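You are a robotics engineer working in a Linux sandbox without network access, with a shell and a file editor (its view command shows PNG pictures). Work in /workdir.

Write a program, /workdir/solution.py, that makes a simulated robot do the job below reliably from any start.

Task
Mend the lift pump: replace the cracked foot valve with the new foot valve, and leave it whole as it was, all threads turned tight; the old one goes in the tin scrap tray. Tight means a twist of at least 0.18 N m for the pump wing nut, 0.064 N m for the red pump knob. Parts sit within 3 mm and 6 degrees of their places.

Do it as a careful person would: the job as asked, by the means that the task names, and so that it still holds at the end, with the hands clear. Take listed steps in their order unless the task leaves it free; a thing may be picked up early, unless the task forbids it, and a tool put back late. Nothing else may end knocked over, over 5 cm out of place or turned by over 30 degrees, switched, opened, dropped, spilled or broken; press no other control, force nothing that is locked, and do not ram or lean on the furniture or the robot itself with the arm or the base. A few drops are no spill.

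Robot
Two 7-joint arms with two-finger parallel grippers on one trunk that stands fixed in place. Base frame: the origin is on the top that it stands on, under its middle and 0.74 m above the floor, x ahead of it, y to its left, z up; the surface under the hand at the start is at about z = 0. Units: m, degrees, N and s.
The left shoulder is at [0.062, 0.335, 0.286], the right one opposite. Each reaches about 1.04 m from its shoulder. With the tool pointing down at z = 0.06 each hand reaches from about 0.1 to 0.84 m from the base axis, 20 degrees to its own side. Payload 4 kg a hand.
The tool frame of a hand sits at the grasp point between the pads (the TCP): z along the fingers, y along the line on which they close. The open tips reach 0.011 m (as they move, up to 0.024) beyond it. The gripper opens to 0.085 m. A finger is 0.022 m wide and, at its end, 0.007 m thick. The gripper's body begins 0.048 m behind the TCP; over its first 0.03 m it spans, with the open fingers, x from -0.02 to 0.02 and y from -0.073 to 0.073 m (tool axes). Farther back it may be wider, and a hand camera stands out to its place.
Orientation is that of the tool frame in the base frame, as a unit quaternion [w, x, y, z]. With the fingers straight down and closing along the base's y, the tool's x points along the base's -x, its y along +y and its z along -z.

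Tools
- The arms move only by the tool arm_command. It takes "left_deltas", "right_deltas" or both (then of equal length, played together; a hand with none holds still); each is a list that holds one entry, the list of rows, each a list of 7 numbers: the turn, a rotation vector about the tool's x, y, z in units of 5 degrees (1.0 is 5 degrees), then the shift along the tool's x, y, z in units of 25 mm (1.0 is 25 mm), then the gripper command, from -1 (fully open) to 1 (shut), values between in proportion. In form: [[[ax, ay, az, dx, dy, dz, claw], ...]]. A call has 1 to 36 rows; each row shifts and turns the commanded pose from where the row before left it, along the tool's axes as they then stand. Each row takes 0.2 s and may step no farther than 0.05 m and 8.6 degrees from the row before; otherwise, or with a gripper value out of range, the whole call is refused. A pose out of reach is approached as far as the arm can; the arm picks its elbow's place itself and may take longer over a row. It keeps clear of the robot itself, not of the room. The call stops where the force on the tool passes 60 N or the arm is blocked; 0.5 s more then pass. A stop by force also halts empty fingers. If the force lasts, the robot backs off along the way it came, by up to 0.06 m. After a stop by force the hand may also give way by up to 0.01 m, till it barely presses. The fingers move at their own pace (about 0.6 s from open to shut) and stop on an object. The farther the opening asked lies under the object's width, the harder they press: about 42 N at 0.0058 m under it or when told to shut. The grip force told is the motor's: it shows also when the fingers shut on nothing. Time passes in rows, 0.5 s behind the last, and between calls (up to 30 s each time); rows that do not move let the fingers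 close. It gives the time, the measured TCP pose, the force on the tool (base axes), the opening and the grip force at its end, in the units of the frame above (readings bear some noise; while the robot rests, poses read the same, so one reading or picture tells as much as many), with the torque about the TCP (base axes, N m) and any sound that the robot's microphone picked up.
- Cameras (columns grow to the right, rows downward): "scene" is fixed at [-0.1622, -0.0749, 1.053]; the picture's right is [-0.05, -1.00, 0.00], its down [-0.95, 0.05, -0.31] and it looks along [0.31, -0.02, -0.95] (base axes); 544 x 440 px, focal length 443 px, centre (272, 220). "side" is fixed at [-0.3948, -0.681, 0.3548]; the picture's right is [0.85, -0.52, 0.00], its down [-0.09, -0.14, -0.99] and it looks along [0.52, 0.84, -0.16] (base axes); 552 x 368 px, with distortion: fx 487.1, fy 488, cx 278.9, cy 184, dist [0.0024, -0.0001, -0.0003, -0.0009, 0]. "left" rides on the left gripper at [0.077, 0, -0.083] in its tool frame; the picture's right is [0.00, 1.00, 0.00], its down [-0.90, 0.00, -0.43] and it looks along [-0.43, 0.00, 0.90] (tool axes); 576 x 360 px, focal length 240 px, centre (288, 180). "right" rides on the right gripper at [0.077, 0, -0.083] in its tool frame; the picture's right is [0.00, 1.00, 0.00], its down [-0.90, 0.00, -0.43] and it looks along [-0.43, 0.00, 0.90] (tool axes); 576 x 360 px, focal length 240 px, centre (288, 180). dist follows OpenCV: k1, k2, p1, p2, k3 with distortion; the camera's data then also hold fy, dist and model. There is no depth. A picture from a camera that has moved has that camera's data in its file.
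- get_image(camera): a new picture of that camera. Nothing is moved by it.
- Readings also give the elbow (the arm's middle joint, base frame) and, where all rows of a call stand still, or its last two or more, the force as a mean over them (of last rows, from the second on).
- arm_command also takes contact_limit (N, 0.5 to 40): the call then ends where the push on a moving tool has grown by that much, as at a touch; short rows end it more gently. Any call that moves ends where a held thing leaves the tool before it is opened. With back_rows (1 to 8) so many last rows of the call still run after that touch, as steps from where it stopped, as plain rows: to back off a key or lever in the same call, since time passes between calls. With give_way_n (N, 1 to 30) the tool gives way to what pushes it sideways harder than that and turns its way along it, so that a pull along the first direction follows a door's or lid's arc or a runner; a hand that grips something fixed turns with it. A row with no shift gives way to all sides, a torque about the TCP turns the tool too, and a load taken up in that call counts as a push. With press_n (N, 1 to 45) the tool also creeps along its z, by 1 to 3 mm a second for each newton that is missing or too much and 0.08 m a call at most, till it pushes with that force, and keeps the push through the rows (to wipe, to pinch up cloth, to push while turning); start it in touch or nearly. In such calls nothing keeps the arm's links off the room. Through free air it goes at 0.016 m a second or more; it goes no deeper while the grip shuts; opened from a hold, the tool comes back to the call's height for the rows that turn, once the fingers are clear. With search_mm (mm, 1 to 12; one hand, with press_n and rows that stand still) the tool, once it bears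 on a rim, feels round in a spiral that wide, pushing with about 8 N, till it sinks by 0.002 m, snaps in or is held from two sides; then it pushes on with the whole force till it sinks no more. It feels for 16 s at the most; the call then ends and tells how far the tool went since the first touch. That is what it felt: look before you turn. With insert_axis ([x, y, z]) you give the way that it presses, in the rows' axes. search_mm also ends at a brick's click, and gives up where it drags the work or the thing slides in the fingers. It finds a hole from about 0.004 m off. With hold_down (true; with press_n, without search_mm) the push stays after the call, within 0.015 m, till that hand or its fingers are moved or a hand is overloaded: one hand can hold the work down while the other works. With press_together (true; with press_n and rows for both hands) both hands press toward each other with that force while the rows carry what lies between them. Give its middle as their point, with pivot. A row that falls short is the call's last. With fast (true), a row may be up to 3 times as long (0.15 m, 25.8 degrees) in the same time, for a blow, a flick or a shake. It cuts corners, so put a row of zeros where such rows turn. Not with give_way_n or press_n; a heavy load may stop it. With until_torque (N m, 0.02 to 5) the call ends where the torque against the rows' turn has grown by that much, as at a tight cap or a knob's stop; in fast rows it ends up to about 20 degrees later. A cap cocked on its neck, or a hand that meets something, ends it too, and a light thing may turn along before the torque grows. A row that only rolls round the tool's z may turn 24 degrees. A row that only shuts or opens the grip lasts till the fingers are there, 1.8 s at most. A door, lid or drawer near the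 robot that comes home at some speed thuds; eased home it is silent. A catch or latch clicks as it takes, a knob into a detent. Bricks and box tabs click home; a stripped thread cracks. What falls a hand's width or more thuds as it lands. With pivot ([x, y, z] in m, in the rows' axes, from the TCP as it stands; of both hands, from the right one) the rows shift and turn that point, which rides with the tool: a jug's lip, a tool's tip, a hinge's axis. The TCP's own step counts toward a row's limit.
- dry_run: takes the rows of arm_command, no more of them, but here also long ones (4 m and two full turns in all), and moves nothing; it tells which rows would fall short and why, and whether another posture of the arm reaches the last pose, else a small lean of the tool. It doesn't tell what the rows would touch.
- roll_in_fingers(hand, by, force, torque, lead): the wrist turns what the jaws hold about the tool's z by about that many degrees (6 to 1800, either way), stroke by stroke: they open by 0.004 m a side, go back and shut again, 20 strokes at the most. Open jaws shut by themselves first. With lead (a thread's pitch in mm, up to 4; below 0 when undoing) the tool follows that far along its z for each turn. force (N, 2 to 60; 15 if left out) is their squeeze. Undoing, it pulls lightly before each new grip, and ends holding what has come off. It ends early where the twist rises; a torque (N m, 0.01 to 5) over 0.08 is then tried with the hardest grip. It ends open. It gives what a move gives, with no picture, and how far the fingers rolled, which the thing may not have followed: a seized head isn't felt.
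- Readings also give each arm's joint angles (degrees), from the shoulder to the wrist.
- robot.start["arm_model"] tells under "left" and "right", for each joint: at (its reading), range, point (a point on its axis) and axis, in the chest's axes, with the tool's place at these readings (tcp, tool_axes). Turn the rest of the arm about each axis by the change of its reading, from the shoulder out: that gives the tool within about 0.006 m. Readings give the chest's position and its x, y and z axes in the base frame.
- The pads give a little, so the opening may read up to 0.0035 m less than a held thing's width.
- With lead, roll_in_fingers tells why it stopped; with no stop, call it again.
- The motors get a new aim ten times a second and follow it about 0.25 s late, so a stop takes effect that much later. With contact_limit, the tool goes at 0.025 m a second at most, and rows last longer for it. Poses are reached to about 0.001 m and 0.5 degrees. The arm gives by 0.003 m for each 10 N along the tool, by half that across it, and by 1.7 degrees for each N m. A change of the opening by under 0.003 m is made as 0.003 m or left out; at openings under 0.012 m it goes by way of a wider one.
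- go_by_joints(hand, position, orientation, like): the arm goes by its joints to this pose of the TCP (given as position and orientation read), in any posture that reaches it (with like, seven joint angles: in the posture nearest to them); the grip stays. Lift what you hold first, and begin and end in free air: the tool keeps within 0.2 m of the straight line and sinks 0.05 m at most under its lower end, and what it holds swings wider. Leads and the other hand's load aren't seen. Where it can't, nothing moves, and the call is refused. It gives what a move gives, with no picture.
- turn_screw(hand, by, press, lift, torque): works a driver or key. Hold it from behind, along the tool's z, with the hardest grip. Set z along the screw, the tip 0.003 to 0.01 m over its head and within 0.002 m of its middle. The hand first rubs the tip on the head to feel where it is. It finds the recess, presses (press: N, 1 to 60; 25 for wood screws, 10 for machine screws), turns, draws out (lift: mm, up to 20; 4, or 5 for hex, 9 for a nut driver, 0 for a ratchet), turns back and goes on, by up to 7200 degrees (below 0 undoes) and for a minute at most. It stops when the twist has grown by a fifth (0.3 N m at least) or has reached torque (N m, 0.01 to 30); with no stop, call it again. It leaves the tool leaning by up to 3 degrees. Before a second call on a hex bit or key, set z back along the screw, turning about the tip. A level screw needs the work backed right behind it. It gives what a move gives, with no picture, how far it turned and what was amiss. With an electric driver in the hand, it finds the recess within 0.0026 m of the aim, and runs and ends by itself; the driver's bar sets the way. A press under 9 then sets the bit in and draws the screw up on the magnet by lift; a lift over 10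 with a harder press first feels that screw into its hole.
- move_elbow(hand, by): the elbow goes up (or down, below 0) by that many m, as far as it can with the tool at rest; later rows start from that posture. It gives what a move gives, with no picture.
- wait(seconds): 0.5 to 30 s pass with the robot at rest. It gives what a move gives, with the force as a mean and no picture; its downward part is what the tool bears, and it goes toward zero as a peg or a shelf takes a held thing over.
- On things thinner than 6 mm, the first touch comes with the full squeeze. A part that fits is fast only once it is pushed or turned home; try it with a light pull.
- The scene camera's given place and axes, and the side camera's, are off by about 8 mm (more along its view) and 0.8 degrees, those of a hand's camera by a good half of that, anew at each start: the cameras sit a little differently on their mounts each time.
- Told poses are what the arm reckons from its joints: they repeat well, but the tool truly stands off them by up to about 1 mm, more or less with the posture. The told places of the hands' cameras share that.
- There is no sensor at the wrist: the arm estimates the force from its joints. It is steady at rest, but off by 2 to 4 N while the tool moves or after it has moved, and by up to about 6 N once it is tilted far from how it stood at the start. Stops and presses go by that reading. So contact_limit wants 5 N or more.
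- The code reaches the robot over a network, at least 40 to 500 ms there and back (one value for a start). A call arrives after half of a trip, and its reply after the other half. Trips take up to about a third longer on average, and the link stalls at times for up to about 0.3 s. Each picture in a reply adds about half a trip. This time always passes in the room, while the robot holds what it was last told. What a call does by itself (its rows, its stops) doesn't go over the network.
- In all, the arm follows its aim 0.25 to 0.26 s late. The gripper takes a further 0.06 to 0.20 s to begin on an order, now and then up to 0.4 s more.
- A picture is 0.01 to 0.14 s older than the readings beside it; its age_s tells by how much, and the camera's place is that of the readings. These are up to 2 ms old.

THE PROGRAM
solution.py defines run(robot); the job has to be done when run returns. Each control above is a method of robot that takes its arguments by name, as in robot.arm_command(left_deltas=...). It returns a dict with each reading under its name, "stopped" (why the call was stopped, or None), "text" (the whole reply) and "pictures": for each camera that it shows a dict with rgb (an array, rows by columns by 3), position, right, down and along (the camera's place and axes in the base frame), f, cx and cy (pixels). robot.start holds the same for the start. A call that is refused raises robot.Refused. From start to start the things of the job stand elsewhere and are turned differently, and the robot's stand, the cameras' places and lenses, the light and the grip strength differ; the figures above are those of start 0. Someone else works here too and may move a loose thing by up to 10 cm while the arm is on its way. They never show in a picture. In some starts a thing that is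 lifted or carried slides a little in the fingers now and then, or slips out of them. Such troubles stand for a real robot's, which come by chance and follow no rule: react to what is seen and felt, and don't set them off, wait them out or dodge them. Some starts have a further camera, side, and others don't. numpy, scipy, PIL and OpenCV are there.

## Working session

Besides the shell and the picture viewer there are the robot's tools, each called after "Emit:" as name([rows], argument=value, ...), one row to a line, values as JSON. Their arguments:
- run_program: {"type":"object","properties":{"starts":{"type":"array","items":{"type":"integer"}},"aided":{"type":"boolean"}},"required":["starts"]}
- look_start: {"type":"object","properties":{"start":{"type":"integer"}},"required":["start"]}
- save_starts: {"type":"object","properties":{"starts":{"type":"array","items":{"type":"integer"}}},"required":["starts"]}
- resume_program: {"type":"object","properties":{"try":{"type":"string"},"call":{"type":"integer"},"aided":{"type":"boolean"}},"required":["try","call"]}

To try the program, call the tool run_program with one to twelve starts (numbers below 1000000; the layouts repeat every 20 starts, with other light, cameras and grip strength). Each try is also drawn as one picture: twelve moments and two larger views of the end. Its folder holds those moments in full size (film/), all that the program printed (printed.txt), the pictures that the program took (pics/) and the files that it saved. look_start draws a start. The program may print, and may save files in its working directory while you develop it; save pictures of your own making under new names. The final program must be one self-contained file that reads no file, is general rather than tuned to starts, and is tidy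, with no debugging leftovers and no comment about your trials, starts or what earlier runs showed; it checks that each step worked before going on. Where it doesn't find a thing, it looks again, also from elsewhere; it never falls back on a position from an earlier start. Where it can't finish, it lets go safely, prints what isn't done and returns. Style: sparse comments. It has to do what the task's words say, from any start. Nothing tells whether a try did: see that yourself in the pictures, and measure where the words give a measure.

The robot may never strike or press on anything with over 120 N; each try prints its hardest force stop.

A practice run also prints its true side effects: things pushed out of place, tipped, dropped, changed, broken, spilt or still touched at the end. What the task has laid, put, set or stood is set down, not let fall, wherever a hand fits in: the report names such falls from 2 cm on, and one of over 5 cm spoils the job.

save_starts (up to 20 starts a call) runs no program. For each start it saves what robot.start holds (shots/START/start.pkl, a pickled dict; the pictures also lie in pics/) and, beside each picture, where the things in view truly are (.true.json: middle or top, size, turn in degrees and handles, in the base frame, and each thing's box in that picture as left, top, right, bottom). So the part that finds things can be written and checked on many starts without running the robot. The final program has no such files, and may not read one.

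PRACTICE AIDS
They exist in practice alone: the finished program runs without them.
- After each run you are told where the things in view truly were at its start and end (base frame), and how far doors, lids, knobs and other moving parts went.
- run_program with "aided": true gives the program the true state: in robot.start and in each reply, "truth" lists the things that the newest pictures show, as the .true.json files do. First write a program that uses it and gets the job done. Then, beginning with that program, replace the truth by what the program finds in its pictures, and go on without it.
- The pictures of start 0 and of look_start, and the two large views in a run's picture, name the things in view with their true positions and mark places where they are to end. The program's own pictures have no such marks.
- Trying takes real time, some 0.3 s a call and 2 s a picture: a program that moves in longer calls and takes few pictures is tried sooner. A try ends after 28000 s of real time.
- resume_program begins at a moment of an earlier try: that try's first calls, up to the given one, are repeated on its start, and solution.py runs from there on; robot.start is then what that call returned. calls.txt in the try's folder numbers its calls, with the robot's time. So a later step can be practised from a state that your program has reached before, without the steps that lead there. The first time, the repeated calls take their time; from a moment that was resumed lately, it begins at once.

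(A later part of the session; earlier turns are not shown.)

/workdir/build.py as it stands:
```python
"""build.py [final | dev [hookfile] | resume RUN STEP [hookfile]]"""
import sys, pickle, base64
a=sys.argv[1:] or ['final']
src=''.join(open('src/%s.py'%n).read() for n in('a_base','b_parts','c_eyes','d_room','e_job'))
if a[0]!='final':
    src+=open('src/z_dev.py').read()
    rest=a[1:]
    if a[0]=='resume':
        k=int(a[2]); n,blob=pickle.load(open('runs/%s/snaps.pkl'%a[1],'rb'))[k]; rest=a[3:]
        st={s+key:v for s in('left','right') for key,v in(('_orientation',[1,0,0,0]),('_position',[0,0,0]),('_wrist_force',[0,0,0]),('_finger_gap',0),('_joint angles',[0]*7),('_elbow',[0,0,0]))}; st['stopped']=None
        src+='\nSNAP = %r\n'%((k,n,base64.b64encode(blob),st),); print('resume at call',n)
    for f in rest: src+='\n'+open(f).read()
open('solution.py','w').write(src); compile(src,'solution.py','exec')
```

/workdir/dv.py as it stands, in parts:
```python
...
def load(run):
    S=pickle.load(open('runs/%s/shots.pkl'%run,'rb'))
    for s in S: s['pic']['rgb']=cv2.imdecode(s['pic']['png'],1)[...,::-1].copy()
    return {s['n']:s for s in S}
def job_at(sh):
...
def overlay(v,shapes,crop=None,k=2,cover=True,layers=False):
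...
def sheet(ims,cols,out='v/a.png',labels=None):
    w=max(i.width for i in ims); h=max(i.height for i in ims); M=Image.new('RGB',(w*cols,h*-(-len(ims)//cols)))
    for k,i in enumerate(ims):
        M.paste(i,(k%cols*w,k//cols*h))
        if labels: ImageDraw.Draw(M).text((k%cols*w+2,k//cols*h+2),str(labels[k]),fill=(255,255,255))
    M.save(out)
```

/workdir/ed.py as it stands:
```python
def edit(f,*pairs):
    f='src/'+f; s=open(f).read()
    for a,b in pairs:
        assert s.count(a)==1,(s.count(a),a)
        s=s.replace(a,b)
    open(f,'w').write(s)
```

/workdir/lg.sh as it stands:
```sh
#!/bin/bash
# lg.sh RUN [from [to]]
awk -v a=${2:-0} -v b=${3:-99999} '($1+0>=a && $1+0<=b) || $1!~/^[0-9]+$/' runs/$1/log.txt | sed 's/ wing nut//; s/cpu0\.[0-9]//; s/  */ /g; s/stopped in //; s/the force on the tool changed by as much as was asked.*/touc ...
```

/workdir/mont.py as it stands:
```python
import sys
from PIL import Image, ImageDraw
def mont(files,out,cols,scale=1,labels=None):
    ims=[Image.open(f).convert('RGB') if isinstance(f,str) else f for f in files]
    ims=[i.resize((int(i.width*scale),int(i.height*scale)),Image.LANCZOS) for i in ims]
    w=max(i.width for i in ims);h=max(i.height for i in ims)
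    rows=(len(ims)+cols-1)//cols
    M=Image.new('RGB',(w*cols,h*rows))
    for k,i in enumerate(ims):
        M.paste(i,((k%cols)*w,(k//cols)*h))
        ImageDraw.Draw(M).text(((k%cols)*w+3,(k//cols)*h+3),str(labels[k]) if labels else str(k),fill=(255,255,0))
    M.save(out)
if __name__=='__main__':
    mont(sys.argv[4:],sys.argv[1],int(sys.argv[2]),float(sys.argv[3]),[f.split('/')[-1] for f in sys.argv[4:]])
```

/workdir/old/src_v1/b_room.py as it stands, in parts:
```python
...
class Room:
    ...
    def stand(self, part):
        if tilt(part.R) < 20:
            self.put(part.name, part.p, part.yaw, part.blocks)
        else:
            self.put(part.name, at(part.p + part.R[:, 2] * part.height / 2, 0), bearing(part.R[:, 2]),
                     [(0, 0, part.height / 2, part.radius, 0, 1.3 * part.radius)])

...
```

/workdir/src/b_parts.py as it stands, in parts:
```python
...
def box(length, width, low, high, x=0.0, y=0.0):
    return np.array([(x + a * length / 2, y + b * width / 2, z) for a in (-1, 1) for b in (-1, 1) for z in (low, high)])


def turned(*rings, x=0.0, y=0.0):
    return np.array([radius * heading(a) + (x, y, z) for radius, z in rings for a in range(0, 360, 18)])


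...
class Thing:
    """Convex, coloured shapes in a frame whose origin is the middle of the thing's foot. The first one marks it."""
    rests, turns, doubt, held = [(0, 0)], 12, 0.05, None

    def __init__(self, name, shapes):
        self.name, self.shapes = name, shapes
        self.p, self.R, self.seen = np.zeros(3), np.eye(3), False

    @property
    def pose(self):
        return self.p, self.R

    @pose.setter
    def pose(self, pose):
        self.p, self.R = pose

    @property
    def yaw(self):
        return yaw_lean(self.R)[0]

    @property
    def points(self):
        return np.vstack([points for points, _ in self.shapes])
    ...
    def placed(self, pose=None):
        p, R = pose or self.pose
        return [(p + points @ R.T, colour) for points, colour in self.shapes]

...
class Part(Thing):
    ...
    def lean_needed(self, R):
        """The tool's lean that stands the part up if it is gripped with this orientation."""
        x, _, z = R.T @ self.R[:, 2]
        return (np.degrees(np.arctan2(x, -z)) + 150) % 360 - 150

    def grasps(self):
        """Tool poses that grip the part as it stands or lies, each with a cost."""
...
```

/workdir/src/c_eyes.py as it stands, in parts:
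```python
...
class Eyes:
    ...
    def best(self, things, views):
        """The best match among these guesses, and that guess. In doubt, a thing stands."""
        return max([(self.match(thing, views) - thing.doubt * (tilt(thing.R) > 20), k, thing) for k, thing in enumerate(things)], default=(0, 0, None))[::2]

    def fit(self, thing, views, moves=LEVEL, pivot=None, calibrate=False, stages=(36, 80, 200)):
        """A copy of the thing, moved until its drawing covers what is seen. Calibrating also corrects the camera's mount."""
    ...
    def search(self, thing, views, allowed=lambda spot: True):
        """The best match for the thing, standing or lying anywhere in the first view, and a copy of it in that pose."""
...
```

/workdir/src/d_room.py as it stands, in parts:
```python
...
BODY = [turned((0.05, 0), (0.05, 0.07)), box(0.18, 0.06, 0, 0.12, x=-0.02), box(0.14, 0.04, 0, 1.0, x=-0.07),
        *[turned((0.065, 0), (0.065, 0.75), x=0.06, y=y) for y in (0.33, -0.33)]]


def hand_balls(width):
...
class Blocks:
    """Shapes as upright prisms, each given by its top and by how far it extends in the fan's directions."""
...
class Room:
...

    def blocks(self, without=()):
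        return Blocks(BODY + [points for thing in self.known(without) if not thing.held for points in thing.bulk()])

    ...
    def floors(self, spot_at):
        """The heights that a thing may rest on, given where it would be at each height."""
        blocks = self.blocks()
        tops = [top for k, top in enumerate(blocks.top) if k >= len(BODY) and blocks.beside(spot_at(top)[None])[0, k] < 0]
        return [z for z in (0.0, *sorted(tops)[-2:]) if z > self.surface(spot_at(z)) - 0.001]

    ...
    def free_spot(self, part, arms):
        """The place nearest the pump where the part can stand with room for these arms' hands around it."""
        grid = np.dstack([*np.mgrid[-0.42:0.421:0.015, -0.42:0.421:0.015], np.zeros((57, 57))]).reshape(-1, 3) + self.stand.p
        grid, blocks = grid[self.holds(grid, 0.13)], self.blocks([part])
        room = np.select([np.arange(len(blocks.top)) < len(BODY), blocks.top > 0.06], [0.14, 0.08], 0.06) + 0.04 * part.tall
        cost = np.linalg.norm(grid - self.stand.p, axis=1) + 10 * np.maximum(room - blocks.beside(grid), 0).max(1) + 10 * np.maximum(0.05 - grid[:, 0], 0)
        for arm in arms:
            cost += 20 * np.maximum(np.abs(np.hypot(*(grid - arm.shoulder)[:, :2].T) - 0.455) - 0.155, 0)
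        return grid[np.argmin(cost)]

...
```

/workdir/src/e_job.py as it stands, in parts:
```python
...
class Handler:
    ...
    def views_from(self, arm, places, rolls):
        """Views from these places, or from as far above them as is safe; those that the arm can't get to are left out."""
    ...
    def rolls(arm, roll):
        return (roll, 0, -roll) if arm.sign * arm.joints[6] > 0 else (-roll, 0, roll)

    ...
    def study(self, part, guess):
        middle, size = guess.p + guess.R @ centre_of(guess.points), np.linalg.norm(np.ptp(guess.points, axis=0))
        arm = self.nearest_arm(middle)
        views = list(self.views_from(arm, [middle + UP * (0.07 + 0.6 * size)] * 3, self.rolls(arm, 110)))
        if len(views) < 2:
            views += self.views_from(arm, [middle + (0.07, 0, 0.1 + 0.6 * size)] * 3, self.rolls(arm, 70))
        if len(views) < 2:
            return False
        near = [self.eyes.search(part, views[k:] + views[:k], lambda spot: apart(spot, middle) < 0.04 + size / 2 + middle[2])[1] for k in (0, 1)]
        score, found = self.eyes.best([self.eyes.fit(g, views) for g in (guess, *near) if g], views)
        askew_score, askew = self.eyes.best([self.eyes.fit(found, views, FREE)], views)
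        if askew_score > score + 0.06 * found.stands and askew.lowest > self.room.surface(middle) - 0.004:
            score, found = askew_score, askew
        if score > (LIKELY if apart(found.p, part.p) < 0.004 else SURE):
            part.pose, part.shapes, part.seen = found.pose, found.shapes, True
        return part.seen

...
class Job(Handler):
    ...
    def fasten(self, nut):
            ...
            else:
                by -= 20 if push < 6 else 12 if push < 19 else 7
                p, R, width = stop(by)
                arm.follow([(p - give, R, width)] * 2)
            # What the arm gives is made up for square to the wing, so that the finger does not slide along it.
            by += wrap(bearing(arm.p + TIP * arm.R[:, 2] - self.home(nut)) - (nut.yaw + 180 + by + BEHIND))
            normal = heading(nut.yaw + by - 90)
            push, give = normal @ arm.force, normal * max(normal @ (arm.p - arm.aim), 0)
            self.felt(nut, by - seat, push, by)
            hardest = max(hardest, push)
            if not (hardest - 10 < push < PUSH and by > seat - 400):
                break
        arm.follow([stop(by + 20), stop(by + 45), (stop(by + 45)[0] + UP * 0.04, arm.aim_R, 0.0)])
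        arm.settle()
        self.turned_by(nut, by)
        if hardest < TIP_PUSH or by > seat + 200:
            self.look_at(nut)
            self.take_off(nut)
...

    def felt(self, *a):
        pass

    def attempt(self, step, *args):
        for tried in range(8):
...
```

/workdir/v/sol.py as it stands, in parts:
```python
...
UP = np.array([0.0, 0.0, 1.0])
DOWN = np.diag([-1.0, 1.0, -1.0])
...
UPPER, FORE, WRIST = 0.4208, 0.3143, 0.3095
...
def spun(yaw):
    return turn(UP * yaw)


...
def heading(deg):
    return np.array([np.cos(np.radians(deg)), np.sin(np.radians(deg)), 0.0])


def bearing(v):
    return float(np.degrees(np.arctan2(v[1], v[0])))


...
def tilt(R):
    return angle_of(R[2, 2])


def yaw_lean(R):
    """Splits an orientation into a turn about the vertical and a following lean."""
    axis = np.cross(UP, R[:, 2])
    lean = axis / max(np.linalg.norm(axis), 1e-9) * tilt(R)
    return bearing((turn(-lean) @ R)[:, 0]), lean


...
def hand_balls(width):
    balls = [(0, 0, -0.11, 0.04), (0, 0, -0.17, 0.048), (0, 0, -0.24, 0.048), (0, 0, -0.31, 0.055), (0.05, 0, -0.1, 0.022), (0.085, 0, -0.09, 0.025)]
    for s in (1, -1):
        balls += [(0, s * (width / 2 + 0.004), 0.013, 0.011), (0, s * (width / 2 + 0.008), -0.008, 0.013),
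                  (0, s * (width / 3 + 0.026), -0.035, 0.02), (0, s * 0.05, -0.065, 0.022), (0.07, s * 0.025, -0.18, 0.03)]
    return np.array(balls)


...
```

```bash
cd /workdir; cp -r src old/src_035; cat > /tmp/e.py <<'EOF'
from ed import edit
edit('d_room.py',
("""        *[turned((0.065, 0), (0.065, 0.75), x=0.06, y=y) for y in (0.33, -0.33)]]
""","""        *[turned((0.065, 0), (0.065, 0.75), x=0.06, y=y) for y in (0.33, -0.33)]]
WALL = box(2.0, 0.5, 0, 1.0, y=0.76)
"""),
("""    def blocks(self, without=()):
        return Blocks(BODY + [points""","""    @property
    def fixtures(self):
        \"\"\"The robot's own stand, and the wall behind the pump.\"\"\"
        return BODY + [self.stand.p + WALL @ self.stand.R.T] * self.stand.seen

    def blocks(self, without=()):
        return Blocks(self.fixtures + [points"""),
("if k >= len(BODY) and","if k >= len(self.fixtures) and"),
("np.arange(len(blocks.top)) < len(BODY),","np.arange(len(blocks.top)) < len(self.fixtures),"))
edit('e_job.py',
("""        views = list(self.views_from(arm, [middle + UP * (0.07 + 0.6 * size)] * 3, self.rolls(arm, 110)))
        if len(views) < 2:
            views += self.views_from(arm, [middle + (0.07, 0, 0.1 + 0.6 * size)] * 3, self.rolls(arm, 70))
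        if len(views) < 2:
            return False
""","""        views, inward = [], heading(bearing(self.stand.p - middle))
        for offset, roll in (((0, 0, 0.07), 110), ((0.07, 0, 0.1), 70), (0.09 * inward + 0.1 * UP, 110)):
            if len(views) < 2:
                views += self.views_from(arm, [middle + offset + UP * 0.6 * size] * 3, self.rolls(arm, roll))
        if len(views) < 2:
            return False
"""),
("""            self.felt(nut, by - seat, push, by)
""",""),
("""    def felt(self, *a):
        pass

""",""))
EOF
PYTHONPATH=/workdir python3 /tmp/e.py; sed -n 120,170p src/z_dev.py; cat mock.py | head -150; ls runs | tail -5; cat hook_topple.py
```

```text
def tray(self, *a):
    r = _tray(self, *a)
    log('     tray %.2f' % r[0], r[1] and np.round(r[1][0] * 1000))
    return r


def attempt(self, step, *args):
    SPY.k += 1
    if SNAP and SPY.k < SNAP[0]:
        return
    log('== step', SPY.k, step.__name__, *[a.name for a in args])
    SPY.snaps[SPY.k] = SPY.n, state(self)
    return _attempt(self, step, *args)


Eyes.best, Eyes.tray, Job.attempt = best, tray, attempt
SHOOT = False


def felt(self, nut, past, push, by):
    arm, stud = self.worker, self.home(nut)
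    F, T = np.array(arm.force), np.array(SPY.reply[arm.side + '_ft_torque'])
    tips, yaw = (arm.p + TIP * arm.R[:, 2] - stud) @ self.stand.R * 1000, ''
    if SHOOT and (push > 3 or past < 30):
        SPY.tag = 'felt'
        self.eyes.look(arm)
        o = [o for o in SPY.truth if 'wing nut' in o['name'] and apart(o['centre'], stud) < 0.01]
        yaw = o and 'true %.0f bel %.0f' % (wrap(o[0]['yaw'] - self.stand.yaw, 180), wrap(nut.yaw + by - self.stand.yaw, 180))
    log('   felt %.0f push %.1f F%s Tz %.2f twist %.2f tips %s' % (past, push, np.round(F @ self.stand.R, 1), T[2], (T + np.cross(arm.p - stud, F))[2], np.round(tips, 1)), yaw)


Job.felt = felt


def run(robot):
    global SPY
    SPY = Spy(robot)
    SPY.k = -1
    if SNAP:
        SPY.n, SPY.start = SNAP[1], SNAP[3]
    SPY.job = job = Job(SPY)
    if SNAP:
        restore(job, base64.b64decode(SNAP[2]))
    try:
        job.run()
    except Exception:
        log(traceback.format_exc())
        print(traceback.format_exc()[-600:])
    finally:
        pickle.dump(SPY.shots, open('shots.pkl', 'wb'))
        pickle.dump(SPY.snaps, open('snaps.pkl', 'wb'))
import sys, json, pickle, numpy as np, io, contextlib, time, traceback, types, cv2
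from scipy.spatial.transform import Rotation as Rot
S=types.ModuleType('S'); exec(compile(''.join(open('src/%s.py'%n).read() for n in('a_base','b_parts','c_eyes','d_room','e_job')),'v/sol.py','exec'),S.__dict__)
open('v/sol.py','w').write(''.join(open('src/%s.py'%n).read() for n in('a_base','b_parts','c_eyes','d_room','e_job')))
def layout(s):
    T={}
    for cam in ('scene','side','left','right'):
        for o in json.load(open('shots/%d/pics/000_%s.true.json'%(s,cam)))['things']:
            T.setdefault(o['name'],o); o.setdefault('centre',o.get('top'))
    return T
COL=[(50,105,70),(125,45,40),(170,125,45),(22,22,22),(130,123,108),(70,68,64),(215,210,190)]
class Refused(Exception): pass
class Mock:
    Refused=Refused
    def __init__(s,n,trouble=''):
        s.start=pickle.load(open('shots/%d/start.pkl'%(n%20),'rb')); L=layout(n%20); s.t=0; s.notes=[]; s.pics=s.calls=0; s.rng=np.random.default_rng(n); s.trouble=trouble; s.ev=[]
        s.A={k:dict(p=np.array(s.start[k+'_position']),R=S.DOWN.copy(),w=.085,gap=.085,hold=None,F=np.zeros(3)) for k in('left','right')}
        s.stand,s.tray,s.leaf=S.Stand(),S.Tray(),S.Leaflet()
        for t,nm in((s.stand,'pump cover'),(s.tray,'tin scrap tray'),(s.leaf,'leaflet')): t.pose=S.at(L[nm]['centre'],0),S.spun(L[nm]['yaw'])
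        s.O=[t.at_home(s.stand) for t in(S.Nut('n1',.056),S.Nut('n2',-.056),S.Plunger(),S.Barrel(),S.Valve('old',S.BLACK),S.Valve('new',S.BRASS))]
        s.O[5].p=S.at(L['new foot valve']['centre'],0); s.mount={k:s.rng.normal(0,1,6)*[.003,.003,.008,.3,.3,.3] for k in('scene','left','right')}
        s.grips=0; s.drop=s.rng.integers(1,13) if 'd' in trouble else 0; s.move=s.rng.integers(5,12) if 'm' in trouble else -1; s.fuse=None
        s.start.update(s.rep())
    def note(s,t):
        if not any(n.split(' t')[0]==t for n in s.notes): s.notes.append(t+' t%.0f'%s.t)
    def rep(s,why=None):
        r=dict(stopped=why,time_s=s.t,text=''); s.calls+=1
        for k,a in s.A.items():
            x,y,z,w=Rot.from_matrix(a['R']).as_quat(); sg=1 if k=='right' else -1
            j7=S.wrap(180+sg*(S.yaw_lean(a['R']@S.DOWN)[0]-S.bearing(a['p']-np.array([.062,-.335*sg,0]))))
            r.update({k+'_position':list(a['p']),k+'_orientation':[w,x,y,z],k+'_wrist_force':list(a['F']),k+'_finger_gap':a['gap'],k+'_joint angles':[0]*6+[j7],k+'_elbow':[0,0,1]})
        return r
    def reach(s,k):
        a=s.A[k]; d=np.linalg.norm(a['p']-.3095*a['R'][:,2]-np.array([.062,.335 if k=='left' else -.335,.286]))
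        if not .243<d<.73: s.note('reach %s'%k)
    def hit(s,k):
        a=s.A[k]; tip=a['p']+a['R'][:,2]*.024
        for t in [s.stand,s.tray,s.leaf,*s.O,None]:
            if t is not None and (t is a['hold'] or (isinstance(t,S.Part) and S.apart(t.p+t.R[:,2]*t.waist,tip)<.035) or (t is s.stand and S.apart(t.p,tip)<.1) or (t is s.O[2] and S.apart(t.p,tip)<.1)): continue
            B=S.Blocks(t.bulk() if t else S.BODY); lv,ab,_=B.gaps(a['p'],a['R'],[a['gap']],a['hold'])
            if np.maximum(lv,ab).min()<-.006: s.note('hit %s %s'%(k[0],t.name if t else 'body'))
    def go_by_joints(s,hand,position,orientation,like):
        w,x,y,z=orientation; a=s.A[hand]; a.update(p=np.array(position),R=Rot.from_quat([x,y,z,w]).as_matrix()); s.t+=3.5; s.reach(hand); s.hit(hand)
        if a['hold']: a['hold'].pose=a['hold'].pose_in(a['p'],a['R'])
        return s.rep()
    def wait(s,seconds): s.t+=seconds; return s.rep()
    def dry_run(s,**k): s.calls+=1; return {}
    def get_image(s,camera):
        s.pics+=1; pic=dict(s.start['pictures'][camera])
        if camera!='scene':
            a=s.A[camera]; al=np.array([-.43,0,.903]); pic.update(position=a['p']+a['R']@[.077,0,-.083],right=a['R'][:,1],down=a['R']@np.cross(al,[0,1,0]),along=a['R']@al)
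        v=S.View.__new__(S.View); v.focal=np.array([pic['f']]*2); v.middle=np.array([pic['cx'],pic['cy']]); v.mount=s.mount[camera]
        v.told=np.array(pic['position'],float),np.array([pic[k] for k in('right','down','along')],float).T
        h,w=pic['rgb'].shape[:2]; im=np.empty((h*2,w*2,3),np.uint8); im[:]=(175,165,140); tb=s.tray.bulk(); eye,ax=v.frame()
        sh=[(s.leaf.p+s.leaf.patch(-210,210,-165,165)@s.leaf.R.T,6)]+s.leaf.placed()[:-1]+sorted([(tb[4],4)]+[(q,5) for q in tb[:4]]+[x for t in[s.stand,*s.O] for x in t.placed()],key=lambda x:x[0][:,2].max())
        if camera!='scene': sh+=[(a['p']+q@a['R'].T,3) for q in S.fingers(a['gap'])]
        for q,c in sh:
            if ((q-eye)@ax[:,2]).max()>.01: cv2.fillConvexPoly(im,cv2.convexHull(np.round(np.clip(v.project(q)*2-.5,-3e4,3e4)*8).astype(np.int32)),COL[c],cv2.LINE_8,3)
        pic['rgb']=s.last=cv2.resize(im,(w,h),interpolation=cv2.INTER_AREA); return dict(pictures={camera:pic})
    def floor(s,o):
        if o.name[0]=='n' and o.name!='new':
            for x in(.056,-.056):
                d=S.apart(o.p,s.stand.p+x*s.stand.R[:,0])
                if d<.008 and o.p[2]>.14: return .148 if d<.0012 else .15
        if S.apart(o.p,s.stand.p)<.008: return (.052 if o.name=='plunger' else .03) if S.apart(o.p,s.stand.p)<.002 else (.12 if o.name=='plunger' else .034)
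        q=np.abs((o.p-s.stand.p)@s.stand.R); 
        if q[0]<.1 and q[1]<.06: return .03 if q[0]<.07 and q[1]<.035 else .018
        return .004 if S.apart(o.p,s.tray.p)<.04 else 0
    def rest(s,o,R=None):
        if R is None: R=S.spun(o.yaw) if S.tilt(o.R)<40 else S.spun(S.bearing(o.R[:,2])+90)@S.turn([{'n1':117,'n2':117,'old':112,'new':112}.get(o.name,90),0,0])@S.spun(72 if o.name=='barrel' else 0)
        o.R=R; o.p=S.at(o.p,s.floor(o)-(o.points@R[2]).min()); o.held=None
    def free(s,o,r):
        for _ in range(200):
            p=o.p+r*S.heading(s.rng.uniform(0,360))*s.rng.uniform(.5,1); r*=1.01
            if S.Blocks(S.BODY+[q for t in[s.stand,s.tray,s.leaf,*s.O] if t is not o for q in t.bulk()]).beside(p[None]).min()>(.13 if o.name in('plunger','barrel') else .06 if o is s.tray else .03) and p[0]>.03: return p
        return o.p
    def arm_command(s,left_deltas=None,right_deltas=None,**o):
        k='left' if left_deltas else 'right'; rows=(left_deltas or right_deltas)[0]; a=s.A[k]; s.t+=.7
        assert 1<=len(rows)<=36
        if 'search_mm' in o:
            h=a['hold']; tg=min([s.stand.p+x*s.stand.R[:,0] for x in(0,.056,-.056)],key=lambda p:S.apart(p,h.p)); s.t+=5; s.ev.append('search')
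            if S.apart(tg,h.p)>.0045: return s.rep()
            p=h.p; h.p=S.at(tg,p[2]); h.p[2]=max(s.floor(h),p[2]-.04); a['p']=a['p']+h.p-p; return s.rep('stopped in row 2: it sank and bears again')
        for i,r in enumerate(rows):
            rv=np.array(r[:3])*5; d=np.array(r[3:6])*.025
            assert np.linalg.norm(d)<=.05 and abs(r[6])<=1 and np.linalg.norm(rv)<=8.6,r
            s.t+=max(.2,np.linalg.norm(d)/.025 if 'contact_limit' in o else 0); R0=a['R']; t0=a['p']+R0[:,2]*.024
            a['p']=a.pop('cmd',a['p'])+a['R']@d; a['R']=a['R']@S.turn(rv); a['w']=(1-r[6])*.085/2; s.reach(k); s.hit(k); tip=a['p']+a['R'][:,2]*.024; a['F']=np.zeros(3)
            if a['hold'] and a['w']>a['gap']:
                h=a['hold']; a['hold']=None; z=h.p[2]+(h.points@h.R[2]).min()
                if getattr(h,'undone',None) is None: s.rest(h)
                h.held=None
                if z-h.p[2]>.006: s.note('fell %s'%h.name)
                if h.name=='plunger' and h.p[2]>.04: h.slide(.09)
                s.fuse=None
            if not a['hold']:
                for h in s.O:
                    wd=h.width if h.stands else .038 if h.name in('n1','n2') else h.width
                    if a['w']<wd<a['gap'] and (np.linalg.norm(h.p+S.UP*h.tips-tip)<.008 if h.stands else min(np.linalg.norm(h.p+h.R[:,2]*z-tip) for z in(h.waist,h.points[:,2].max()-h.waist))<.008+h.width/4):
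                        if getattr(h,'undone',None) is None: h.p=h.p+a['R'][:,1]*((tip-h.p-h.R[:,2]*(h.tips if h.stands else h.waist))@a['R'][:,1])
                        h.held=a['R'].T@(h.p-a['p']),a['R'].T@h.R; a['hold']=h; a['gap']=wd; s.t+=.5; s.grips+=1; s.fuse=s.rng.integers(4,14) if s.grips==s.drop else None; break
                else: a['gap']=a['w']
                if s.move==s.grips and not a['hold'] and a['p'][2]>.12:
                    c=[h for h in(s.tray,*s.O) if h.p[2]<.002 and not(h is s.tray and s.O[4].p[2]<.01)] or [s.leaf]; h=c[s.rng.integers(len(c))]; h.p=S.at(s.free(h,.1),0); h.R=S.spun(s.rng.uniform(-30,30))@h.R; s.move=-1; s.ev.append("moved "+h.name+str(np.round((h.p-s.stand.p)@s.stand.R,2)))
                for h in s.O[:2]:
                    if h.undone is not None and a['w']<.002 and .015<S.apart(tip,h.p)<.029 and tip[2]<h.p[2]+.02:
                        da=S.wrap(S.bearing(tip-h.p)-S.bearing(t0-h.p)); gap=(np.sign(da)*(h.yaw-S.bearing(tip-h.p))+40)%180-40
                        if gap<33 and abs(da)>.5: h.R=S.spun(np.sign(da)*(33-gap))@h.R; h.undone+=np.sign(da)*(33-gap); h.p=S.at(h.p,.142+max(h.undone,0)/360e3)
                        if gap<34 and h.undone<12: a['F']=S.heading(S.bearing(tip-h.p)+90)*(12-h.undone)*.7
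            h=a['hold']
            if h:
                p,R=h.pose_in(a['p'],a['R']); why=None
                if h.name=='plunger' and S.tilt(R)<30: h.slide(max(.049,.142-p[2]) if S.apart(p,s.stand.p)<.01 else .049)
                if h.name in('n1','n2'):
                    da=S.wrap(S.yaw_lean(R)[0]-h.yaw)
                    if h.undone is not None:
                        h.undone+=da
                        if h.undone>2160: h.undone=None
                        else: a['cmd']=a['p']; a['p']=a['p']+S.UP*(h.p[2]-p[2]); p[2]=h.p[2]
                    elif da<-1 and .14<p[2]<.1487 and abs(S.apart(p,s.stand.p)-.056)<.002: h.undone=2160+da
                h.pose=p,R; low=p[2]+(h.points@R[2]).min(); f=s.floor(h)
                if low<f-1e-4 and 'contact_limit' in o:
                    a['p']=a['p']+S.UP*(f-low); h.p=p+S.UP*(f-low); return s.rep("stopped in row %d: on the row's line"%(i+1))
                if low<f-.004: s.note('rammed %s'%h.name)
                if low>f+.015 and getattr(h,'undone',None) is None:
                    if 's' in s.trouble and s.rng.random()<.02:
                        T=S.turn([0,s.rng.normal(0,3),0]); c=np.array([0,0,.017]); h.held=c+T@(h.held[0]-c)+[s.rng.normal(0,.002),0,s.rng.uniform(0,.003)],T@h.held[1]; s.ev.append('slid')
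                    if s.fuse is not None:
                        s.fuse-=1
                        if s.fuse<0:
                            s.fuse=None; a['hold']=None; a['gap']=0; h.p=s.free(h,.06); w=h.ways(); w=w[s.rng.integers(len(w))]; h.shapes=w.shapes; s.rest(h,S.spun(s.rng.uniform(0,360))@w.R); s.ev.append('drop %s %d'%(h.name,S.tilt(h.R)))
                            return s.rep('stopped in row %d: the held thing left the tool'%(i+1))
        return s.rep()
    def verdict(s):
        bad=[o.name for o in s.O[:4]+[s.O[5]] if np.linalg.norm(o.p-o.at_home(s.stand).p)>.003 and not(o.name in('n1','n2') and abs(S.apart(o.p,s.stand.p)-.056)<.003)]
        bad+=[o.name+' loose' for o in s.O[:2] if o.undone is None or o.undone>-8]+(['old'] if S.apart(s.O[4].p,s.tray.p)>.035 else [])
        return 'OK' if not bad else str(bad)
def one(a):
    n,tr,verbose=a; cv2.setNumThreads(1); m=Mock(n,tr); out=io.StringIO(); t=time.time()
    try:
        with contextlib.redirect_stdout(sys.stdout if verbose else out): S.run(m)
    except Exception as e: out.write(''.join(traceback.format_exc().splitlines(True)[-7:]))
    if verbose: cv2.imwrite('v/a.png',m.last[...,::-1])
    print(n,m.verdict(),'t%.0f'%m.t,'p%d c%d g%d'%(m.pics,m.calls,m.grips),'%.0fs'%(time.time()-t),m.notes[:4] or '',[e for e in m.ev if e not in('slid','search')] or '',out.getvalue()[-1500:].replace('The pump is mended.\n','').replace('Trying again: ','').replace('\n',' | ')[:520].split('Not done')[0],flush=True)
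if __name__=='__main__':
    from multiprocessing import Pool
    ns=list(eval(sys.argv[1])); tr=sys.argv[2] if len(sys.argv)>2 else ''
    with Pool(2) as P: P.map(one,[(n,tr,len(ns)==1) for n in ns],1)
035_start2
035_start3
035_start5
035_start7
035_start8
PLAN = [([0.3, 0.136, 0.004], None), ([0.182, 0.245, 0.004], 'barrel'), ([0.115, 0.208, 0.004], 'plunger'), ([0.675, 0.173, 0.004], 'barrel'), ([0.222, 0.343, 0.004], None), ([0.16, 0.197, 0.004], 'plunger x'), ([0.315, 0.228, 0.004], None), ([0.634, 0.019, 0.004], 'plunger'), ([0.271, 0.398, 0.004], 'plunger'), ([0.209, 0.237, 0.004], None), ([0.563, 0.173, 0.004], None), ([0.259, 0.219, 0.004], 'barrel'), ([0.164, 0.176, 0.004], 'plunger x'), ([0.255, 0.273, 0.004], 'barrel'), ([0.17, 0.187, 0.004], None), ([0.295, 0.34, 0.004], None), ([0.325, 0.286, 0.004], None), ([0.227, 0.334, 0.004], None), ([0.252, 0.253, 0.004], None), ([0.353, 0.287, 0.004], None)]
_check = Job.check_grip
def _cg(self, arm):
    part = arm.load
    name = min(PLAN, key=lambda x: apart(x[0], self.tray.p))[1] or 'none'
    if part.name == name.split()[0] and not getattr(self, 'done', False):
        self.done = True
        R0 = arm.aim_R
        arm.go(R=arm.aim_R @ turn([42, 0, 0] if name.endswith(' x') else [0, 48, 0]))
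        arm.load, part.held, part.seen = None, None, False
        arm.go(width=OPEN)
        arm.go(arm.aim + UP * 0.1)
        arm.go(R=R0)
        log('TOPPLED', name)
        raise Retry('test drop')
    return _check(self, arm)
Job.check_grip = _cg

_scrap = Job.scrap
def scrap(self):
    raise Failed('test over')
Job.scrap = scrap
```

```bash
cd /workdir; export OMP_NUM_THREADS=1 OPENBLAS_NUM_THREADS=1; W=150 ./lg.sh 035_start11 | grep -n -i "stop:\|RAISED\|study\|TOPPLED" | head -20; cat > t17.py <<'EOF'
from dv import *
S=load('035_start11')
n=max(S); job,v=job_at(S[n])
b=job.barrel; print(b.p,tilt(b.R),b.seen,(b.p-job.stand.p)@job.stand.R, bearing(b.R[:,2]))
for fx in (0,1):
    import dv
    if not fx: W=WALL.copy(); WALL[:,1]+=5
    else: WALL[:]=W
    arm,p,R=job.best(job.arms,b.grasps(),b.opening,[b]); 
    balls=hand_balls(b.opening); c=p+balls[:,:3]@R.T
    print(arm.side,p.round(3),yaw_lean(R@DOWN),(((c-job.stand.p)@job.stand.R)[:,1]+balls[:,3]).max())
EOF
python3 t17.py; (time python3 mock.py "range(20)") 2>&1 | tail -25
```

```text
28:42 86s stop: row 1 (right): touch
41:66 133s stop: row 1 (right): touch
53:82 157s stop: row 1 (right): touch
63:99 188s TOPPLED barrel
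71:114 206s study 1.0 barrel [ 615.6 -317.8 24.1] y-156 t90 ERR [ 2. -1.1 -0.7] dy72.0 (true y132 t90) | r g85.2 F[ 1 -2 -1] cpu1.9
73:116 213s stop: row 21 (right): the force on the tool passed its limit at 67 N (the readings are from after the stop)
75:121 219s stop: row 5 (right): the force on the tool passed its limit at 68 N (the readings are from after the stop)
77:126 226s stop: row 4 (right): the force on the tool passed its limit at 68 N (the readings are from after the stop)
79:131 232s stop: row 4 (right): the force on the tool passed its limit at 64 N (the readings are from after the stop)
81:136 238s stop: row 4 (right): the force on the tool passed its limit at 64 N (the readings are from after the stop)
83:141 244s stop: row 5 (right): the force on the tool passed its limit at 64 N (the readings are from after the stop)
85:146 250s stop: row 4 (right): the force on the tool passed its limit at 65 N (the readings are from after the stop)
[ 0.60108644 -0.33381741  0.06039408] 48.21221805993817 False [0.33839615 0.39034428 0.06039408] -149.69115332047147
right [ 0.55  -0.364  0.125] (30.308846679528525, array([0., 0., 0.])) 0.3939023591643299
right [ 0.55  -0.364  0.125] (30.308846679528525, array([0., 0., 0.])) 0.3939023591643299
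0 OK t407 p35 c214 g10 10s   
1 OK t412 p35 c214 g10 11s   
2 OK t411 p35 c214 g10 10s   
3 OK t423 p38 c227 g11 12s   
4 OK t414 p35 c214 g10 10s   
5 OK t464 p41 c241 g11 12s   
6 OK t430 p38 c227 g11 10s   
7 OK t403 p35 c214 g10 9s   
8 OK t430 p38 c228 g11 9s   
9 OK t425 p38 c227 g11 9s   
11 OK t435 p38 c227 g11 11s   
10 OK t398 p35 c214 g10 18s   
12 OK t430 p38 c227 g11 12s   
13 OK t472 p41 c241 g11 13s   
14 OK t425 p38 c227 g11 11s   
15 OK t435 p38 c227 g11 11s   
16 OK t466 p41 c241 g11 11s   
17 OK t417 p35 c215 g10 10s   
18 OK t406 p35 c214 g10 11s   
19 OK t412 p35 c215 g10 10s   

real	1m53.758s
user	3m32.281s
sys	0m6.952s
```

```bash
cd /workdir; export OMP_NUM_THREADS=1 OPENBLAS_NUM_THREADS=1; W=190 ./lg.sh 035_start11 114 125 | head -30; cat > t17.py <<'EOF'
from dv import *
S=load('035_start11')
print(sorted(S))
job,v=job_at(S[max(S)])
b=job.barrel; b.pose=np.array([.6156,-.3178,.0241]),spun(-156)@b.R
EOF
python3 t17.py; grep -n "^11[4-7]\|^1[0-2][0-9]" runs/035_start11/calls.txt | sed -n 12,22p | cut -c1-300
```

```text
114 206s match 0.96 of 7 barrel
114 206s match 0.96 of 7 barrel
114 206s match 0.96 of 3 barrel
114 206s match 0.96 of 1 barrel
114 206s study 1.0 barrel [ 615.6 -317.8 24.1] y-156 t90 ERR [ 2. -1.1 -0.7] dy72.0 (true y132 t90) | r g85.2 F[ 1 -2 -1] cpu1.9
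114 206s hunt barrel [ 615.6 -317.8 24.1] y-156 t90 ERR [ 2. -1.1 -0.7] dy72.0 (true y132 t90) | r g85.2 F[ 1 -2 -1] cpu2.2
116 213s stop: row 21 (right): the force on the tool passed its limit at 67 N (the readings are from after the stop)
119 217s recover | r g85.2 F[ 1 -1 -2] 
121 219s stop: row 5 (right): the force on the tool passed its limit at 68 N (the readings are from after the stop)
124 224s recover | r g85.2 F[ 1 -1 1] 
[5, 11, 14, 18, 21, 31, 40, 45, 55, 64, 69, 72, 80, 85, 88, 105, 108, 111, 114]
111:111 202.0 s get_image
112:112 202.2 s dry_run
113:113 206.0 s arm_command
114:114 206.1 s get_image
115:115 208.1 s dry_run
116:116 213.0 s arm_command
117:117 214.1 s arm_command
118:118 214.9 s arm_command
119:119 217.0 s wait
120:120 217.2 s dry_run
121:121 218.9 s arm_command
```

```bash
cd /workdir; export OMP_NUM_THREADS=1 OPENBLAS_NUM_THREADS=1; cat > t17.py <<'EOF'
from dv import *
S=load('035_start11')
job,v=job_at(S[114])
v0=[job_at(S[n])[1] for n in (108,111,114)]
b=job.barrel; b.seen=False
sc,f=job.eyes.search(b,v0[::-1]); f=job.eyes.fit(f,v0); b.pose=f.pose; b.seen=True
print(sc,b.p,tilt(b.R),(b.p-job.stand.p)@job.stand.R, bearing(b.R[:,2]), job.stand.p, job.stand.yaw)
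for fx in (0,1):
    if not fx: W=WALL.copy(); WALL[:,1]+=5
    else: WALL[:]=W
    arm,p,R=job.best(job.arms,b.grasps(),b.opening,[b]); 
    balls=hand_balls(b.opening); c=p+balls[:,:3]@R.T
    print(arm.side,p.round(3),yaw_lean(R@DOWN),(((c-job.stand.p)@job.stand.R)[:,1]+balls[:,3]).max(), b.lean_needed(R))
    wr=p-WRIST*R[:,2]; print('wrist',(wr-job.stand.p)@job.stand.R)
sheet([overlay(x,b.placed(),k=1) for x in v0],3)
EOF
python3 t17.py; ls runs/035_start11/film
```

```text
0.9584935259819031 [ 0.61556561 -0.317865    0.025     ] 89.99999999999999 [0.32241759 0.40479459 0.025     ] 41.54812575733994 [2.11354507e-01 5.28379122e-03 1.38777878e-17] -90.10357169293464
right [ 0.677 -0.263  0.036] (-138.4518742426601, array([-7.95898682,  8.98078664,  0.        ])) 0.592135071350128 78.0
wrist [0.22485977 0.51447711 0.33922992]
right [ 0.623 -0.311  0.037] (41.54812575733988, array([0., 0., 0.])) 0.4674966100143556 -89.99999999999999
wrist [0.31577158 0.41226658 0.34625   ]
00_0s.png
01_12s.png
02_31s.png
03_54s.png
04_74s.png
05_92s.png
06_115s.png
07_141s.png
08_166s.png
09_202s.png
10_238s.png
11_266s.png
```

View /workdir/v/a.png

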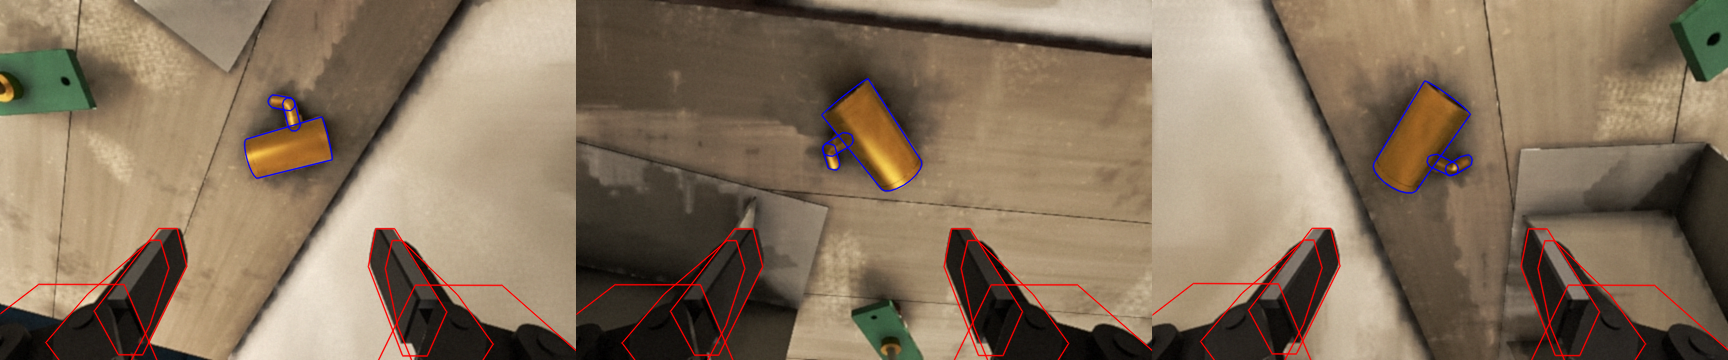

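```bash
cd /workdir; python3 build.py final; grep -n -i "truth\|felt(\|open(\|pickle\|test" solution.py; wc solution.py; python3 -m pyflakes solution.py 2>&1 | head; cp solution.py old/final_036.py
```

```text
 1442  8947 71734 solution.py
python3.13: No module named pyflakes
```

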